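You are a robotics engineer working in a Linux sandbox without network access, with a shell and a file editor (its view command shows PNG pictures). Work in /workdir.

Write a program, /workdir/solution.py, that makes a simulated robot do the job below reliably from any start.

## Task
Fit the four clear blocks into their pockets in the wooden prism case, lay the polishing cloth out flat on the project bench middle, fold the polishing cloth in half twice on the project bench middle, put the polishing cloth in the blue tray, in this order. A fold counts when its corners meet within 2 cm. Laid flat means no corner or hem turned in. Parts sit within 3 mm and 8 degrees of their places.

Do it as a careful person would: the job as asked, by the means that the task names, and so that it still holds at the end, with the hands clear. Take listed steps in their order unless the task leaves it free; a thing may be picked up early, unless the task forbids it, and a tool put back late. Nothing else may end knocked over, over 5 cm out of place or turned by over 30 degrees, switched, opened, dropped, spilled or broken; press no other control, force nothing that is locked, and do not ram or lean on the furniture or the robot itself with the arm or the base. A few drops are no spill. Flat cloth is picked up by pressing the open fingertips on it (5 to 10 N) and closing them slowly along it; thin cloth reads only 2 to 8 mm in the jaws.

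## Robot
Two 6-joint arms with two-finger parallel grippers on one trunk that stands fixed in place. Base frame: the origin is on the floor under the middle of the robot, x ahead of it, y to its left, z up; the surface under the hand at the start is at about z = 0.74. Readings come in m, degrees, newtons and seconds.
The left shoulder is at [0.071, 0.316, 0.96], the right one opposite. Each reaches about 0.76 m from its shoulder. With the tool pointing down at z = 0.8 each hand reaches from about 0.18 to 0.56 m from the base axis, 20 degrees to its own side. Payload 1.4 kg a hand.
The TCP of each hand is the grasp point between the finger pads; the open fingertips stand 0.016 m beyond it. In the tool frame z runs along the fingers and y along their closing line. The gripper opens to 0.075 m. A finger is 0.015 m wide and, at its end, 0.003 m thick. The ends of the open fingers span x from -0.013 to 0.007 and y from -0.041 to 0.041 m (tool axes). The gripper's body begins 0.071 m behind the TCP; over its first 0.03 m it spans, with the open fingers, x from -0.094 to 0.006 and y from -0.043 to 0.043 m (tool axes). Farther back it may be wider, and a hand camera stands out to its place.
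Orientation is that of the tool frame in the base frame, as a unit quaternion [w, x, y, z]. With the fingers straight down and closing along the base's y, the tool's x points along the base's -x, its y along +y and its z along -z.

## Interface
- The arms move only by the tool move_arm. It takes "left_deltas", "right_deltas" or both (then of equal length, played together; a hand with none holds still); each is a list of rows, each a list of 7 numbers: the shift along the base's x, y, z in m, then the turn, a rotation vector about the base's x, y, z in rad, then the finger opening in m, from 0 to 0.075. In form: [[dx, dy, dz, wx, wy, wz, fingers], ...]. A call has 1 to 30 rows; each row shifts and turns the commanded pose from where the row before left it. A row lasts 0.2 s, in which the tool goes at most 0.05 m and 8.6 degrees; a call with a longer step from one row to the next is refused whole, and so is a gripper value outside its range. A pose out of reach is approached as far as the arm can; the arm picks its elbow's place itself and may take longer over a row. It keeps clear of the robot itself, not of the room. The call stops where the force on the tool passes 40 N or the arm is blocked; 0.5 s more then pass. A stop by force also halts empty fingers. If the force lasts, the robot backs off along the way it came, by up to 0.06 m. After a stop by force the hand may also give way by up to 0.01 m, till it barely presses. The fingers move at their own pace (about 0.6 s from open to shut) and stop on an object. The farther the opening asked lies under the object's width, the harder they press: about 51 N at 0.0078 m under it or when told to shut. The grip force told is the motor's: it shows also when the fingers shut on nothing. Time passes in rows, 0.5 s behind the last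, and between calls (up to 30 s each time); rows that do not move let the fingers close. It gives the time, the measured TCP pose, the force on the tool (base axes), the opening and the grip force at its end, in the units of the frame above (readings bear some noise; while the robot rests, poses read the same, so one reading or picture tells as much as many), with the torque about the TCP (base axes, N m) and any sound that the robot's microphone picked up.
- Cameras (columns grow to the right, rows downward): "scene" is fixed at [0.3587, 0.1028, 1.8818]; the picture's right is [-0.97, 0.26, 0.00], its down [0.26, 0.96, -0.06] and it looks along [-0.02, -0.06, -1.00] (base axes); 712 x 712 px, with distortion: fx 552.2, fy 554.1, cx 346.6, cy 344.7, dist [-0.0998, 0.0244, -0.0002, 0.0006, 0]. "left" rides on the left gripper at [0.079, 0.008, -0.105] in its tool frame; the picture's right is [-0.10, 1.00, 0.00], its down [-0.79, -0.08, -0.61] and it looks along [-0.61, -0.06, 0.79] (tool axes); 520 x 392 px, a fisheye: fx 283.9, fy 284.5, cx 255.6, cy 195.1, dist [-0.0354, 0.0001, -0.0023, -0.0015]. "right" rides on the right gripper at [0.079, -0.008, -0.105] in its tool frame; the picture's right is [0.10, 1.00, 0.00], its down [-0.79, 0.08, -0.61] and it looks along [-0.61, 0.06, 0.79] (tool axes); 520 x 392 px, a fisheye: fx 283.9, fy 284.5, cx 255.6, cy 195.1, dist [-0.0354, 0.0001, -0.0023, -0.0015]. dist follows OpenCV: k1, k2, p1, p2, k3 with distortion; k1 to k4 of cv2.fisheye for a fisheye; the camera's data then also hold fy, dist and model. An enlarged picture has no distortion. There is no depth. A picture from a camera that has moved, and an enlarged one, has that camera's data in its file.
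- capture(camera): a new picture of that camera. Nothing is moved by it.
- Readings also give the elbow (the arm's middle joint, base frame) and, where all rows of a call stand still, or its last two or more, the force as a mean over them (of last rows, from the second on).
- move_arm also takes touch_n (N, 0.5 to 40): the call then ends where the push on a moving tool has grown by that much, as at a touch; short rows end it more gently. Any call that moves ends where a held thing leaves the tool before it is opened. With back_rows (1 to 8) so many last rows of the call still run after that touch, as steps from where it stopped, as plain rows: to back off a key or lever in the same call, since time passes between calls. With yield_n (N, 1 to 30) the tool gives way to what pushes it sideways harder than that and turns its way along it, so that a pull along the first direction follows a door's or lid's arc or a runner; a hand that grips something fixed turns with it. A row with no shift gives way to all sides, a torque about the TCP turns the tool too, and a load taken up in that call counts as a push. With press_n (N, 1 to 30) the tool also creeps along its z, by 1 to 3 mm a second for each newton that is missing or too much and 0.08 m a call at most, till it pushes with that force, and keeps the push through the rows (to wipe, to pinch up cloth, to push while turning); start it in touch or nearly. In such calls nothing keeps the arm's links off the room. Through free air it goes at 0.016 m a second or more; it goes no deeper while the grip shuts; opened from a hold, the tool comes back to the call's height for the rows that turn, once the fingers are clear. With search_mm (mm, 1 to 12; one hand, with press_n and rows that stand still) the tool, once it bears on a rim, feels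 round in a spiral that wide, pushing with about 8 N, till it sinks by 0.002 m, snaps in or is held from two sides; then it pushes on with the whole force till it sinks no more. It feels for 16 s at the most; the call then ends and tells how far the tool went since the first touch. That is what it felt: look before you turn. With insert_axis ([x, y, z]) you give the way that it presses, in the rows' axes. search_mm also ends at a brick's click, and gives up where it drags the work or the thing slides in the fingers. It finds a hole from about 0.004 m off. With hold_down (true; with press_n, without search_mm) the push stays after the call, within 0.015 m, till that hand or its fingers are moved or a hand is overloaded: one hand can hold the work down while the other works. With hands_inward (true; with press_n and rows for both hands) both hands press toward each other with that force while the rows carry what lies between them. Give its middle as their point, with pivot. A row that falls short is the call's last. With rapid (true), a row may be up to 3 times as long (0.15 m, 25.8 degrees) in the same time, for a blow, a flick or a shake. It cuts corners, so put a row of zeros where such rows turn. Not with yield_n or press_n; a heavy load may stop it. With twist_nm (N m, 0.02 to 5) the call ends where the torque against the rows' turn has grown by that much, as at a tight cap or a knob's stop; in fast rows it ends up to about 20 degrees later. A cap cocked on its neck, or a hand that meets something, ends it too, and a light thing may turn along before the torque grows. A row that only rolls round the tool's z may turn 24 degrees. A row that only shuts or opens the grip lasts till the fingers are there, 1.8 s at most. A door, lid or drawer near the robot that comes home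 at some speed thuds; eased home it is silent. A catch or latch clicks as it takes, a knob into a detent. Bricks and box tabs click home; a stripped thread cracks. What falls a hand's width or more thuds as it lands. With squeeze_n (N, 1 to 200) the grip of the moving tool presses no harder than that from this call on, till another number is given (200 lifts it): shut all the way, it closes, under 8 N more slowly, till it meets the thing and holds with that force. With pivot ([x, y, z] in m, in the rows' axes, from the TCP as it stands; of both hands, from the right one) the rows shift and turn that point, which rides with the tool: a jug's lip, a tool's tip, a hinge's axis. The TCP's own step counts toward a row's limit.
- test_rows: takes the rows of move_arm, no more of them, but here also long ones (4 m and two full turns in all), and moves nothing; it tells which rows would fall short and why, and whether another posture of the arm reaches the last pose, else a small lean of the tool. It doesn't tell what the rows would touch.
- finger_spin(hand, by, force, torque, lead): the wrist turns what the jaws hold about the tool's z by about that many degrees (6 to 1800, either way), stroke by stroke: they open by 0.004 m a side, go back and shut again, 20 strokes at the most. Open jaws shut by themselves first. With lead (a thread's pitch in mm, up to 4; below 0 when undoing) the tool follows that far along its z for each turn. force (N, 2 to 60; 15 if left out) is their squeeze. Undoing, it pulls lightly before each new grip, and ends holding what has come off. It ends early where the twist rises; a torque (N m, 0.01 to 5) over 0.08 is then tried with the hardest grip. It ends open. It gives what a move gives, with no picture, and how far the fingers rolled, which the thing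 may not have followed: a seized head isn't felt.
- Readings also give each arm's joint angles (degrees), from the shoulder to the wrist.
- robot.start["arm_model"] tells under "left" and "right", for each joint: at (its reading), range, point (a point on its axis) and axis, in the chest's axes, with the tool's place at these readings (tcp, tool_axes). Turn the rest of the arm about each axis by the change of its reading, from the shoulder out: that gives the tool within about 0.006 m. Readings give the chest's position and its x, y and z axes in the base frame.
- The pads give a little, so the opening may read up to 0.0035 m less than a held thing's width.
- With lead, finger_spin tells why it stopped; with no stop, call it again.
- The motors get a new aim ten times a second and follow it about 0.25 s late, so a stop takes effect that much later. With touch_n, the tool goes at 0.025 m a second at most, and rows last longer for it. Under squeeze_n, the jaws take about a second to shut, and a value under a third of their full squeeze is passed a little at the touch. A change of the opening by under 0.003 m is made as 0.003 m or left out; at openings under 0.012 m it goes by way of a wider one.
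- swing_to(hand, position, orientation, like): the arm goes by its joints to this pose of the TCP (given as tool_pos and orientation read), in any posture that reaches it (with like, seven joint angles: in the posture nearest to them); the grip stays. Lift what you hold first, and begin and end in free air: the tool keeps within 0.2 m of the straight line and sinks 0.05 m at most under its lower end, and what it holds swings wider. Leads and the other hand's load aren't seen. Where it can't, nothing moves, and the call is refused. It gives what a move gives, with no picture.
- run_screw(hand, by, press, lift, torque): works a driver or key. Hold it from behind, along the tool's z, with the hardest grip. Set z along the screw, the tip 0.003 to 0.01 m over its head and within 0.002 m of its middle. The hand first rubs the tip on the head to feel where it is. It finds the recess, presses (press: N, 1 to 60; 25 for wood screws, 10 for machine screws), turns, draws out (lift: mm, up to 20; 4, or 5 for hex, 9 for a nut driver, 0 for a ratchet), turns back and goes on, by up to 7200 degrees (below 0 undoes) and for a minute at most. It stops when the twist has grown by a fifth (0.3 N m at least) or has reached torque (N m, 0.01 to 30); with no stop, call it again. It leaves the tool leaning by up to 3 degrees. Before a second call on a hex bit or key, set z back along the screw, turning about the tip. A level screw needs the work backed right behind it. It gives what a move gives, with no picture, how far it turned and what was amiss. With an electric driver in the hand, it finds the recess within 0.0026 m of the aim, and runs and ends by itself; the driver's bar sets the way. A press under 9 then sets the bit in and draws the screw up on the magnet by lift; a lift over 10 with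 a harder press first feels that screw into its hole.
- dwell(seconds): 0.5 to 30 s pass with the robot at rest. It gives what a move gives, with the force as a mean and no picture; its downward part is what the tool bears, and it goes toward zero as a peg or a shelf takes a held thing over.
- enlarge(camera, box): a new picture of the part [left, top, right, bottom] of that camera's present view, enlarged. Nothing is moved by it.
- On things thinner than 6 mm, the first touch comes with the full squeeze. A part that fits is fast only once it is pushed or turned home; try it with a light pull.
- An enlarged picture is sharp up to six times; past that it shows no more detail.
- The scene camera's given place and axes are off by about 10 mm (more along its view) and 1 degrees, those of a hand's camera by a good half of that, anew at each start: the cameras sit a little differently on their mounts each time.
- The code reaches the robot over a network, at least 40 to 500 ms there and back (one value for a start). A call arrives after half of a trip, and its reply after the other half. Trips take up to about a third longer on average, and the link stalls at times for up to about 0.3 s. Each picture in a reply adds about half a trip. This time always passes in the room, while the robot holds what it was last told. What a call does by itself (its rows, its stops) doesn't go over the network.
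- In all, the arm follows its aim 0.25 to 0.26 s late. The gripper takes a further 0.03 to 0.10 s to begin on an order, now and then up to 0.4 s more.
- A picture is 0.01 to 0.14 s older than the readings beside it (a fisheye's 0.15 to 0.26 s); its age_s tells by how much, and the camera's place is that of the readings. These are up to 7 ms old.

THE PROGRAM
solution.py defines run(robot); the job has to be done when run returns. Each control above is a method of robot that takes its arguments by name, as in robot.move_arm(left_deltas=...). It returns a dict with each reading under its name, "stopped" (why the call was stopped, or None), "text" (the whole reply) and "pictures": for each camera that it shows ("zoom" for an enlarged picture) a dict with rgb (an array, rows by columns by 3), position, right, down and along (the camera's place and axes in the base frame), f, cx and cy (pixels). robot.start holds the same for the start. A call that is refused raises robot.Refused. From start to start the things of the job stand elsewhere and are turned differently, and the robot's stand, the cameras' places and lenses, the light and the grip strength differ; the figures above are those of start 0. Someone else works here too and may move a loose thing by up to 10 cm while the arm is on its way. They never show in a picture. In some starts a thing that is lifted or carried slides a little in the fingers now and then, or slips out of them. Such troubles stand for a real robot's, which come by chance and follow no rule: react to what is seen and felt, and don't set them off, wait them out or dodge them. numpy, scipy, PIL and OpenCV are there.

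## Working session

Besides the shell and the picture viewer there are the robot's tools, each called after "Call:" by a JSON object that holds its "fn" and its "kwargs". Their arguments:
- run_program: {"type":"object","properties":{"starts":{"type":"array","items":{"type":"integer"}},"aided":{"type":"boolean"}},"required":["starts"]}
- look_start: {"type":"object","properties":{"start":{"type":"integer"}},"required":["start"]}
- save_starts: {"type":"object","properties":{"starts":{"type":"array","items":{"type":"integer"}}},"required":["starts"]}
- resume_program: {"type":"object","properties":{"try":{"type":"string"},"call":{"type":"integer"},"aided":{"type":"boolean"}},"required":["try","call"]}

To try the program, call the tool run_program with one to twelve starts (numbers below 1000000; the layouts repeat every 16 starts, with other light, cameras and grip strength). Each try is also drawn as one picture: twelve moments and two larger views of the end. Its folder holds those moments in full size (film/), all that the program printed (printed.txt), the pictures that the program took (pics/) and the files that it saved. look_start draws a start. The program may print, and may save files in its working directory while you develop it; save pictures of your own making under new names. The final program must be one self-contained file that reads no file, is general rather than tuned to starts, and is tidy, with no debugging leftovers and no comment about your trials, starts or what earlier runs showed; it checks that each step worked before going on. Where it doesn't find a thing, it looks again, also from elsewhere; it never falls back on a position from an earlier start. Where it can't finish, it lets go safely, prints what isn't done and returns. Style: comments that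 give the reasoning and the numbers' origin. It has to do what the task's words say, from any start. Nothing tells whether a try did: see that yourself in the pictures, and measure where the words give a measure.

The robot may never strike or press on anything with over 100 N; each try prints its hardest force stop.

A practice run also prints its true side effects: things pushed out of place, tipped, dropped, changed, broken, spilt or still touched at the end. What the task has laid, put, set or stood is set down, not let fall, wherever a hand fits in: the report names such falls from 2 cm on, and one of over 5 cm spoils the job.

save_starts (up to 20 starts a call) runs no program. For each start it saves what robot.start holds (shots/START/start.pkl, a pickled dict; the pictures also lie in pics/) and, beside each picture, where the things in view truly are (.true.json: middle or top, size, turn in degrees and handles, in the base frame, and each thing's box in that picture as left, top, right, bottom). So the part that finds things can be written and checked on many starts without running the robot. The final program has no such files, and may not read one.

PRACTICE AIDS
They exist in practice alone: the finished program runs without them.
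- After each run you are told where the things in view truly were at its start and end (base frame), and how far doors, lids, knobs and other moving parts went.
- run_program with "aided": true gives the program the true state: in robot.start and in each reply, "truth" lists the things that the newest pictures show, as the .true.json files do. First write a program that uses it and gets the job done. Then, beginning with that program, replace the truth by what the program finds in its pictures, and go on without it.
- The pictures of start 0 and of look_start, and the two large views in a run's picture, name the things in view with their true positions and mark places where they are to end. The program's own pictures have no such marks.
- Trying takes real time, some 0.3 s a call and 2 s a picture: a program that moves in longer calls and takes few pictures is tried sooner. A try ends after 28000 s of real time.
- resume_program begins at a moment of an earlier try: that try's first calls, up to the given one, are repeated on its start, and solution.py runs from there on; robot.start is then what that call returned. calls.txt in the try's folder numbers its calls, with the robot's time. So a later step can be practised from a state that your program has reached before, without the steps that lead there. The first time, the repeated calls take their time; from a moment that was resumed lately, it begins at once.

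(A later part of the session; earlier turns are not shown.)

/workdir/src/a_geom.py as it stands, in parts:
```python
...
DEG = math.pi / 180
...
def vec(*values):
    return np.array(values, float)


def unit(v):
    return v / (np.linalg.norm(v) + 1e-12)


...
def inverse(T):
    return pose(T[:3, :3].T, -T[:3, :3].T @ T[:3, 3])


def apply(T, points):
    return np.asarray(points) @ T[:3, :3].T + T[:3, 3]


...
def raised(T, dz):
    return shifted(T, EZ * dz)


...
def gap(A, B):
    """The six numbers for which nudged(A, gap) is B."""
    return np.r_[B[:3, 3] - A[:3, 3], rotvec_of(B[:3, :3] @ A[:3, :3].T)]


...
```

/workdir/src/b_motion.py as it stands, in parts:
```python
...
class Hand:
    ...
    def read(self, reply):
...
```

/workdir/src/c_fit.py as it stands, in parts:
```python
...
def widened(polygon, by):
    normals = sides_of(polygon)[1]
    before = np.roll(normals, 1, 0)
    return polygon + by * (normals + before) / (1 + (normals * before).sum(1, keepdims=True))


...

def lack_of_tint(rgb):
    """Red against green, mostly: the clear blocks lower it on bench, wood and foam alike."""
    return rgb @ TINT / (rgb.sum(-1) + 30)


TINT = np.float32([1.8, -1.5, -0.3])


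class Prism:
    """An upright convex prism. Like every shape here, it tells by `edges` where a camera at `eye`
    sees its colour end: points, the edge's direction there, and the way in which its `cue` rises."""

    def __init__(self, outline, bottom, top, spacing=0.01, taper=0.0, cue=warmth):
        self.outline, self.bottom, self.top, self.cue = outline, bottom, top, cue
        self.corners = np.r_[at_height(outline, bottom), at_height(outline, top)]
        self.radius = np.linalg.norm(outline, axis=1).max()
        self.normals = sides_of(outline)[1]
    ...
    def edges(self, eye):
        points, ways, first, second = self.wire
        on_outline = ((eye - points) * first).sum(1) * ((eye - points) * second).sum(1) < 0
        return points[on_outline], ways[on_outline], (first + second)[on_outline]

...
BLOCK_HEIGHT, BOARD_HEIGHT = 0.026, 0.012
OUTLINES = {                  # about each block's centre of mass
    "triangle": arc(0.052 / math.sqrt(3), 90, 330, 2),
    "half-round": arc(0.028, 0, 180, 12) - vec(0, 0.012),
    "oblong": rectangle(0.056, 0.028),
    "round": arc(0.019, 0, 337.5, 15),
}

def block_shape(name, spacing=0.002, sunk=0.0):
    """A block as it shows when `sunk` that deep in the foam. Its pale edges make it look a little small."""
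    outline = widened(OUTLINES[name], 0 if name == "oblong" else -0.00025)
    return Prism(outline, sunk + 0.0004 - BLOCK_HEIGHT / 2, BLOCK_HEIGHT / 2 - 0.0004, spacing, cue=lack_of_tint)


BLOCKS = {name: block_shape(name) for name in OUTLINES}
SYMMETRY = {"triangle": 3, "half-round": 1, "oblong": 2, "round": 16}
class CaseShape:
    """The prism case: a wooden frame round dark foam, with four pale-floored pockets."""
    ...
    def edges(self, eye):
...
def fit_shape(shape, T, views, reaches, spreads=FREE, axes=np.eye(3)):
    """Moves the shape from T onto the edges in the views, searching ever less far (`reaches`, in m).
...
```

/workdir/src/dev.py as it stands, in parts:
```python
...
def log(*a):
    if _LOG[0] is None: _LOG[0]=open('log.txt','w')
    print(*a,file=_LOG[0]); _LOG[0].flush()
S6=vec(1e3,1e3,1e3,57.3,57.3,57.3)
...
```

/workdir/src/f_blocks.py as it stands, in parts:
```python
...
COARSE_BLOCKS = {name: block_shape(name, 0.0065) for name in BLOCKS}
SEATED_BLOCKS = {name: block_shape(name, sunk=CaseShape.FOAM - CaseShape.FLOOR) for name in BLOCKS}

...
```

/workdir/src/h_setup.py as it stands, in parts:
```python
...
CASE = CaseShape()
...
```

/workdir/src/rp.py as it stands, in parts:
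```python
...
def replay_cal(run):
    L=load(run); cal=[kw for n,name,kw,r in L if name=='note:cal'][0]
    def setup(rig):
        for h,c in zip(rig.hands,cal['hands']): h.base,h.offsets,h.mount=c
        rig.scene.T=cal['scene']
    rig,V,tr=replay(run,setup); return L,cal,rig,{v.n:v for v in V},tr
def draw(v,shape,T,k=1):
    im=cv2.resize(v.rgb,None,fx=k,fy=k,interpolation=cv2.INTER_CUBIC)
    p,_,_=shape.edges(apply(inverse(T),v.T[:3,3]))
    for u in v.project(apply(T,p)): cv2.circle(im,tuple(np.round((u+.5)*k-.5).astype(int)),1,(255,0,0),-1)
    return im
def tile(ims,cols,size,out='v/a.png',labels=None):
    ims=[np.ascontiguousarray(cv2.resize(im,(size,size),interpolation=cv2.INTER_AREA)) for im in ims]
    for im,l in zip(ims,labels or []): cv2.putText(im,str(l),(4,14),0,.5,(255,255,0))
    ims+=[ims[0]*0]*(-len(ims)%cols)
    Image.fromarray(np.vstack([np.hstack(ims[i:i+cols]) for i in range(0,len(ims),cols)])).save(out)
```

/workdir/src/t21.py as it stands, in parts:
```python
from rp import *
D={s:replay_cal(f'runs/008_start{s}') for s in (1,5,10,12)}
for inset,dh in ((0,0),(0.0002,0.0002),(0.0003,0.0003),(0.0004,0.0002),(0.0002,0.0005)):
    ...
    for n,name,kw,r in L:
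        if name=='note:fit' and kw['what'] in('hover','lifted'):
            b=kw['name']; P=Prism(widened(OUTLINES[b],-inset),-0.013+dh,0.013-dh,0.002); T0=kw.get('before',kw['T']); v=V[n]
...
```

```bash
cd /workdir && cat > src/t22.py <<'EOF'
import rp
from rp import *
D={s:replay_cal(f'runs/008_start{s}') for s in (1,5,10,12)}
for tint in ([1,0,-1],[1.8,-1.5,-0.3],[2,-2,0]):
  rp.TINT=np.float32(tint); out={}; ims=[]; lab=[]
  for s,(L,cal,rig,V,tr) in D.items():
    for n,name,kw,r in L:
        if name!='note:fit': continue
        if kw['name']!='case': b=kw['name']
        w=kw['what']; v=V[n+(w=='over')]; T0=kw.get('block',kw['T'])
        if w=='in': continue
        P=SEATED_BLOCKS[b] if w=='done' else BLOCKS[b]
        T,q=fit_shape(P,T0,[v],(0.006,0.004,0.003,0.002,0.0012,0.0008),vec(0.003,0.003,5e-4,0.005,0.005,0.05) if w=='done' else vec(0.001,0.001,0.001,0.03,0.03,0.03))
        out.setdefault(w,[]).append(q)
        if w=='done' and tint[0]==1.8: print(s,b,round(q,2),(gap(T0,T)*S6).round(1)); ims.append(draw(v,P,T)); lab.append(f'{s} {q:.2f}')
  print(tint,{k:(float(np.mean(v).round(2)),float(np.min(v).round(2))) for k,v in out.items()})
  if ims: tile(ims,6,280,labels=lab)
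EOF
python3 src/t22.py
```

```text
[1, 0, -1] {'hover': (0.81, 0.03), 'lifted': (0.9, 0.78), 'over': (0.59, 0.37), 'low': (0.59, 0.16), 'done': (0.2, 0.01)}
1 round 0.6 [-3.4 -5.5  0.  -0.   0.   0.3]
1 triangle 0.49 [-1.8  0.5  0.1  0.  -0.   0.2]
1 oblong 0.77 [-0.8 -0.4 -0.2  0.   0.  -0.1]
1 half-round 0.47 [ 0.6 -0.1  0.1  0.  -0.  -0.7]
5 round 0.65 [-0.8  0.9  0.1 -0.   0.  -0.3]
5 oblong 0.56 [-2.1  1.  -0.2 -0.  -0.   0.2]
5 triangle 0.67 [-1.5 -0.6  0.1 -0.   0.  -0.3]
5 half-round 0.13 [-4.5  1.3 -0.1 -0.  -0.   0.3]
10 round 0.52 [-1.6  2.   0.  -0.  -0.  -1.1]
10 oblong 0.85 [-1.   0.7 -0.2  0.   0.  -0.1]
10 triangle 0.53 [-0.8  0.6  0.1  0.  -0.  -0.4]
10 half-round 0.31 [-1.   0.4 -0.  -0.   0.  -2.3]
12 triangle 0.62 [ 0.8  1.3  0.1 -0.   0.   0.7]
12 round 0.44 [-1.   1.   0.1  0.   0.  -0.2]
12 oblong 0.4 [-1.7 -0.6  0.   0.   0.   0.7]
12 half-round 0.43 [-0.1  0.8  0.   0.  -0.  -0.3]
[1.8, -1.5, -0.3] {'hover': (0.79, 0.03), 'lifted': (0.9, 0.8), 'over': (0.76, 0.52), 'low': (0.76, 0.55), 'done': (0.53, 0.13)}
[2, -2, 0] {'hover': (0.79, 0.03), 'lifted': (0.9, 0.8), 'over': (0.79, 0.59), 'low': (0.78, 0.57), 'done': (0.62, 0.21)}
```

View /workdir/v/a.png

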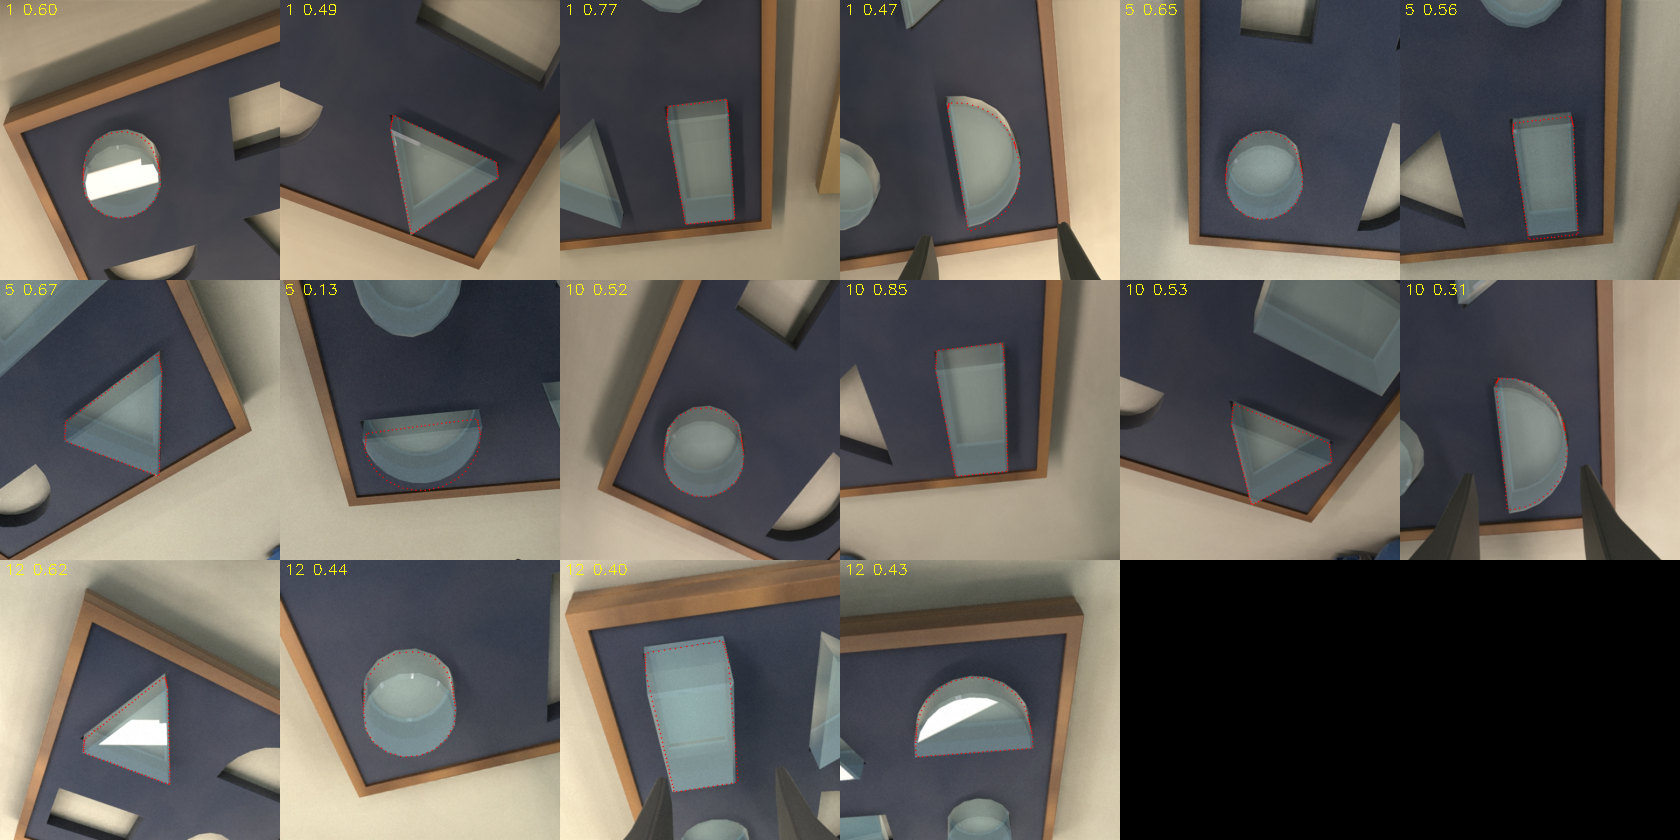

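```bash
cd /workdir && grep -h "hover\|stock\|spot\|laid\|options" runs/008_start{1,5,10}/log.txt | sed 's/np.float64//g' | cut -c1-170; python3 - <<'EOF'
p='src/c_fit.py'; s=open(p).read()
a=s.index("def lack_of_tint"); b=s.index("class Prism:")
s=s[:a]+'''def lack_of_tint(rgb):
    """Red against green: the clear blocks lower it on bench, wood and foam alike."""
    return 2 * (rgb[..., 0] - rgb[..., 1]) / (rgb.sum(-1) + 30)


def darkness(rgb):
    return -0.15 * np.log(rgb.sum(-1) + 30)


'''+s[b:]
a=s.index("def block_shape"); b=s.index("BLOCKS = {name: block_shape")
s=s[:a]+'''def block_shape(name, spacing=0.002):
    """A block as it shows in pictures: its pale edges make it look a little small."""
    outline = widened(OUTLINES[name], 0 if name == "oblong" else -0.00025)
    return Prism(outline, 0.0004 - BLOCK_HEIGHT / 2, BLOCK_HEIGHT / 2 - 0.0004, spacing, cue=lack_of_tint)


'''+s[b:]
open(p,'w').write(s)
p='src/f_blocks.py'; s=open(p).read()
s=s.replace('''SEATED_BLOCKS = {name: block_shape(name, sunk=CaseShape.FOAM - CaseShape.FLOOR) for name in BLOCKS}''','''

def top_of(name):
    """The upper part of a block, which stands out light against the foam once it is seated."""
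    prism = block_shape(name)
    prism.cue, prism.wire = darkness, [column[prism.wire[0][:, 2] > 0.003] for column in prism.wire]
    return prism


BLOCK_TOPS = {name: top_of(name) for name in BLOCKS}''')
open(p,'w').write(s)
EOF
cat > src/t22.py <<'EOF'
from rp import *
D={s:replay_cal(f'runs/008_start{s}') for s in (1,5,10,12)}; ims=[]; lab=[]
for s,(L,cal,rig,V,tr) in D.items():
    CASE.filled=set()
    for n,name,kw,r in L:
        if name!='note:fit': continue
        if kw['name']!='case': b=kw['name']
        if kw['what']!='done': continue
        v=V[n]; CASE.filled.add(b)
        C,qc=fit_shape(CASE,kw['T'],[v],(0.008,0.005,0.003,0.0015),vec(0.02,0.02,0.001,0.003,0.003,0.2))
        T0=C@inverse(kw['T'])@kw['block']; o=[]
        for dz in (0,-0.003,-0.005):
            T,q=fit_shape(BLOCK_TOPS[b],raised(T0,dz),[v],(0.002,0.0012,0.0008),vec(0.001,0.001,1e-5,1e-5,1e-5,0.03)); o.append((round(float(q),2),round(float(np.linalg.norm((T-T0)[:2,3])*1e3),1)))
            if dz==0: ims.append(draw(v,BLOCK_TOPS[b],T))
        ray=unit(T0[:3,3]-v.T[:3,3]); print(s,b,'case',round(qc,2),(gap(kw['T'],C)*S6).round(1),'angle',round(math.acos(-ray[2])/DEG),o,len(BLOCK_TOPS[b].edges(apply(inverse(T0),v.T[:3,3]))[0]))
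tile(ims,6,280)
EOF
python3 src/t22.py
```

```text
stock ['triangle', 'half-round', 'oblong', 'round'] [array([0.2974, 0.5898, 0.76  ]), array([0.2959, 0.4991, 0.76  ]), array([0.229 , 0.4999, 0.76  ]), array([0.1718, 0.5
 spot [0.2974 0.5898 0.76  ] {'triangle': (0.26), 'half-round': (0.23), 'oblong': (0.35), 'round': (0.68)}
 spot [0.2959 0.4991 0.76  ] {'triangle': (0.41), 'half-round': (0.47), 'oblong': (0.67), 'round': (0.34)}
 spot [0.229  0.4999 0.76  ] {'triangle': (0.68), 'half-round': (0.36), 'oblong': (0.35), 'round': (0.19)}
 spot [0.1718 0.5886 0.76  ] {'triangle': (0.34), 'half-round': (0.7), 'oblong': (0.41), 'round': (0.22)}
options [('round', (0.0), True), ('oblong', (0.1), True), ('triangle', (0.0), True), ('half-round', (1.1), True)]
74 hover round 0.72 [ 1.0054  0.2031 -0.0112 -0.1617 -0.1867 -1.9081]
options [('oblong', (0.1), True), ('triangle', (0.0), True), ('half-round', (1.1), True)]
94 hover triangle 0.74 [-0.1337  1.5384 -0.0131  0.2496 -0.9111  0.8353]
options [('oblong', (0.1), True), ('half-round', (1.0), True)]
111 hover oblong 0.87 [-0.3877  1.0657 -0.0283 -0.113   0.0713 -0.2458]
options [('half-round', (1.1), True)]
128 hover half-round 0.51 [-1.6404  0.7875 -0.0136 -0.1926 -0.1482 -0.3334]
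stock ['triangle', 'half-round', 'oblong', 'round'] [array([0.4393, 0.3953, 0.76  ]), array([0.3771, 0.5055, 0.76  ]), array([0.3402, 0.4001, 0.76  ]), array([0.286 , 0.4
 spot [0.4393 0.3953 0.76  ] {'triangle': (0.31), 'half-round': (0.64), 'oblong': (0.84), 'round': (0.38)}
 spot [0.3771 0.5055 0.76  ] {'triangle': (0.17), 'half-round': (0.33), 'oblong': (0.37), 'round': (0.84)}
 spot [0.3402 0.4001 0.76  ] {'triangle': (0.87), 'half-round': (0.39), 'oblong': (0.24), 'round': (0.21)}
 spot [0.286  0.4963 0.76  ] {'triangle': (0.28), 'half-round': (0.91), 'oblong': (0.36), 'round': (0.34)}
 spot [ 0.6278 -0.3226  0.76  ] {'triangle': (0.01), 'half-round': (0.0), 'oblong': (0.07), 'round': (0.3)}
options [('oblong', (0.2), True), ('round', (0.1), True), ('triangle', (0.8), True), ('half-round', (7.1), False)]
74 hover round 0.01 [-13.8728  -7.3333   0.0131   0.183   -0.0879   4.3763]
stock ['round'] [array([0.352 , 0.4882, 0.76  ]), array([ 0.6292, -0.3207,  0.76  ])]
 spot [0.352  0.4882 0.76  ] {'round': (0.76)}
 spot [ 0.6292 -0.3207  0.76  ] {'round': (0.03)}
options [('oblong', (0.2), True), ('triangle', (0.8), True), ('half-round', (7.1), False), ('round', (0.1), True)]
89 hover round 0.72 [ 1.2923 -0.8831 -0.0147 -0.1936 -0.2297 -0.2542]
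options [('oblong', (0.2), True), ('triangle', (0.8), True), ('half-round', (6.5), False)]
106 hover oblong 0.86 [-0.3335  0.5658 -0.0339  0.0307  0.0837 -0.1129]
options [('triangle', (0.8), True), ('half-round', (6.5), False)]
123 hover triangle 0.74 [ 1.7225 -0.0817  0.0234  0.     -0.275  -0.5789]
options [('half-round', (6.6), False)]
143 hover half-round 0.88 [ 1.2049 -0.1976 -0.0172 -0.4996  0.0573 -0.1465]
147 laid [-1.5646  1.0868 -1.3464  0.035  -0.162   0.1043]
stock ['half-round'] [array([0.3684, 0.4931, 0.76  ]), array([ 0.6266, -0.3272,  0.76  ])]
 spot [0.3684 0.4931 0.76  ] {'half-round': (0.81)}
 spot [ 0.6266 -0.3272  0.76  ] {'half-round': (0.03)}
options [('half-round', (5.1), True)]
162 hover half-round 0.6 [ 0.6118 -1.0547  0.0103 -0.193  -0.0886  0.124 ]
stock ['triangle', 'half-round', 'oblong', 'round'] [array([0.444 , 0.5446, 0.76  ]), array([0.7705, 0.501 , 0.76  ]), array([0.3633, 0.4859, 0.76  ]), array([0.3419, 0.3
 spot [0.444  0.5446 0.76  ] {'triangle': (0.34), 'half-round': (0.44), 'oblong': (0.79), 'round': (0.48)}
 spot [0.7705 0.501  0.76  ] {'triangle': (0.43), 'half-round': (0.47), 'oblong': (0.39), 'round': (0.3)}
 spot [0.3633 0.4859 0.76  ] {'triangle': (0.19), 'half-round': (0.27), 'oblong': (0.35), 'round': (0.91)}
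 spot [0.3419 0.3943 0.76  ] {'triangle': (0.87), 'half-round': (0.35), 'oblong': (0.25), 'round': (0.23)}
 spot [0.2758 0.475  0.76  ] {'triangle': (0.39), 'half-round': (0.67), 'oblong': (0.4), 'round': (0.15)}
options [('oblong', (0.6), True), ('round', (0.1), True), ('triangle', (1.4), True), ('half-round', (11.6), False)]
75 hover round 0.04 [-18.5352  -7.2546  -0.0482   0.1333  -0.5528  13.9979]
stock ['round'] [array([0.7703, 0.5007, 0.76  ]), array([0.3339, 0.479 , 0.76  ])]
 spot [0.7703 0.5007 0.76  ] {'round': (0.31)}
 spot [0.3339 0.479  0.76  ] {'round': (0.85)}
options [('oblong', (0.6), True), ('triangle', (1.4), True), ('half-round', (11.2), False), ('round', (0.1), True)]
89 hover round 0.7 [-0.9943 -0.2906 -0.0155 -0.2326  0.1919  6.5368]
options [('oblong', (0.6), True), ('triangle', (1.3), True), ('half-round', (10.7), False)]
110 hover oblong 0.89 [-0.3211  0.2512  0.0555  0.9968 -0.1657 -0.1284]
options [('triangle', (1.4), True), ('half-round', (10.5), False)]
129 hover triangle 0.75 [ 0.7087  1.5331 -0.0225  0.2017 -0.6604  0.3527]
options [('half-round', (10.3), False)]
148 hover half-round 0.66 [-1.6479 -1.4252 -0.014  -0.0367 -0.1114 -0.3491]
151 laid [-2.3308 -2.0697 -3.0455 -0.5544  0.6998 -0.2326]
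stock ['half-round'] [array([0.3587, 0.4898, 0.76  ])]
 spot [0.3587 0.4898 0.76  ] {'half-round': (0.86)}
options [('half-round', (3.2), True)]
163 hover half-round 0.82 [-1.1962 -0.3702 -0.0245  0.1831 -0.2751 -0.1052]
1 round case 0.82 [-3.  -4.9  0.1 -0.   0.   0.2] angle 27 [(0.86, 0.7), (0.65, 1.2), (0.59, 2.2)] 37
1 triangle case 0.22 [ 1.7  1.  -1.4 -0.   0.  -1. ] angle 28 [(0.92, 2.8), (0.87, 1.3), (0.82, 1.1)] 60
1 oblong case 0.46 [ 0.   0.  -0.   0.   0.   0.2] angle 28 [(1.0, 0.8), (1.0, 1.7), (0.59, 0.5)] 80
1 half-round case 0.36 [ 1.   0.   0.  -0.   0.   0.4] angle 15 [(0.9, 1.6), (0.72, 0.9), (0.72, 1.0)] 58
5 round case 0.56 [ 0.6 -2.5 -0.9  0.   0.   0. ] angle 27 [(1.0, 2.8), (0.57, 1.1), (0.46, 0.1)] 37
5 oblong case 0.63 [-1.1  0.8 -1.1 -0.1  0.   0.3] angle 25 [(1.0, 1.4), (0.96, 1.0), (0.59, 1.9)] 80
5 triangle case 0.49 [-0.5 -0.7 -0.7 -0.1  0.   1.1] angle 34 [(0.88, 0.9), (0.45, 0.1), (0.42, 0.3)] 60
5 half-round case 0.61 [-9.4  0.6 -0.   0.   0.  -1.6] angle 32 [(0.8, 1.5), (0.26, 1.0), (0.22, 1.0)] 46
10 round case 0.59 [-0.9 -1.2 -0.6  0.1  0.  -0.4] angle 27 [(0.97, 2.3), (0.65, 0.6), (0.57, 0.6)] 37
10 oblong case 0.58 [-0.6  2.1  0.7 -0.  -0.1  0.3] angle 35 [(1.0, 1.9), (0.97, 0.7), (0.41, 0.8)] 80
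10 triangle case 0.25 [-1.4  0.1 -1.3  0.   0.   1.9] angle 39 [(0.9, 3.1), (0.13, 1.3), (0.07, 0.6)] 60
10 half-round case 0.02 [-0.7  0.1 -0.   0.  -0.  -0.2] angle 17 [(1.0, 1.0), (0.75, 2.4), (0.58, 1.5)] 55
12 triangle case 0.98 [ 0.6  1.1 -0.3  0.1  0.   0.1] angle 27 [(0.87, 0.5), (0.85, 2.5), (0.43, 0.7)] 60
12 round case 0.59 [-1.8 -0.9 -0.   0.   0.   0. ] angle 34 [(0.81, 2.0), (0.32, 0.6), (0.32, 0.6)] 37
12 oblong case 0.64 [-0.6  0.1 -0.3 -0.   0.  -0.4] angle 34 [(0.55, 0.6), (0.39, 2.0), (0.26, 0.8)] 80
12 half-round case 0.75 [ 0.4  0.7  0.   0.  -0.  -0.1] angle 29 [(0.81, 0.6), (0.86, 1.4), (0.19, 0.2)] 43
```

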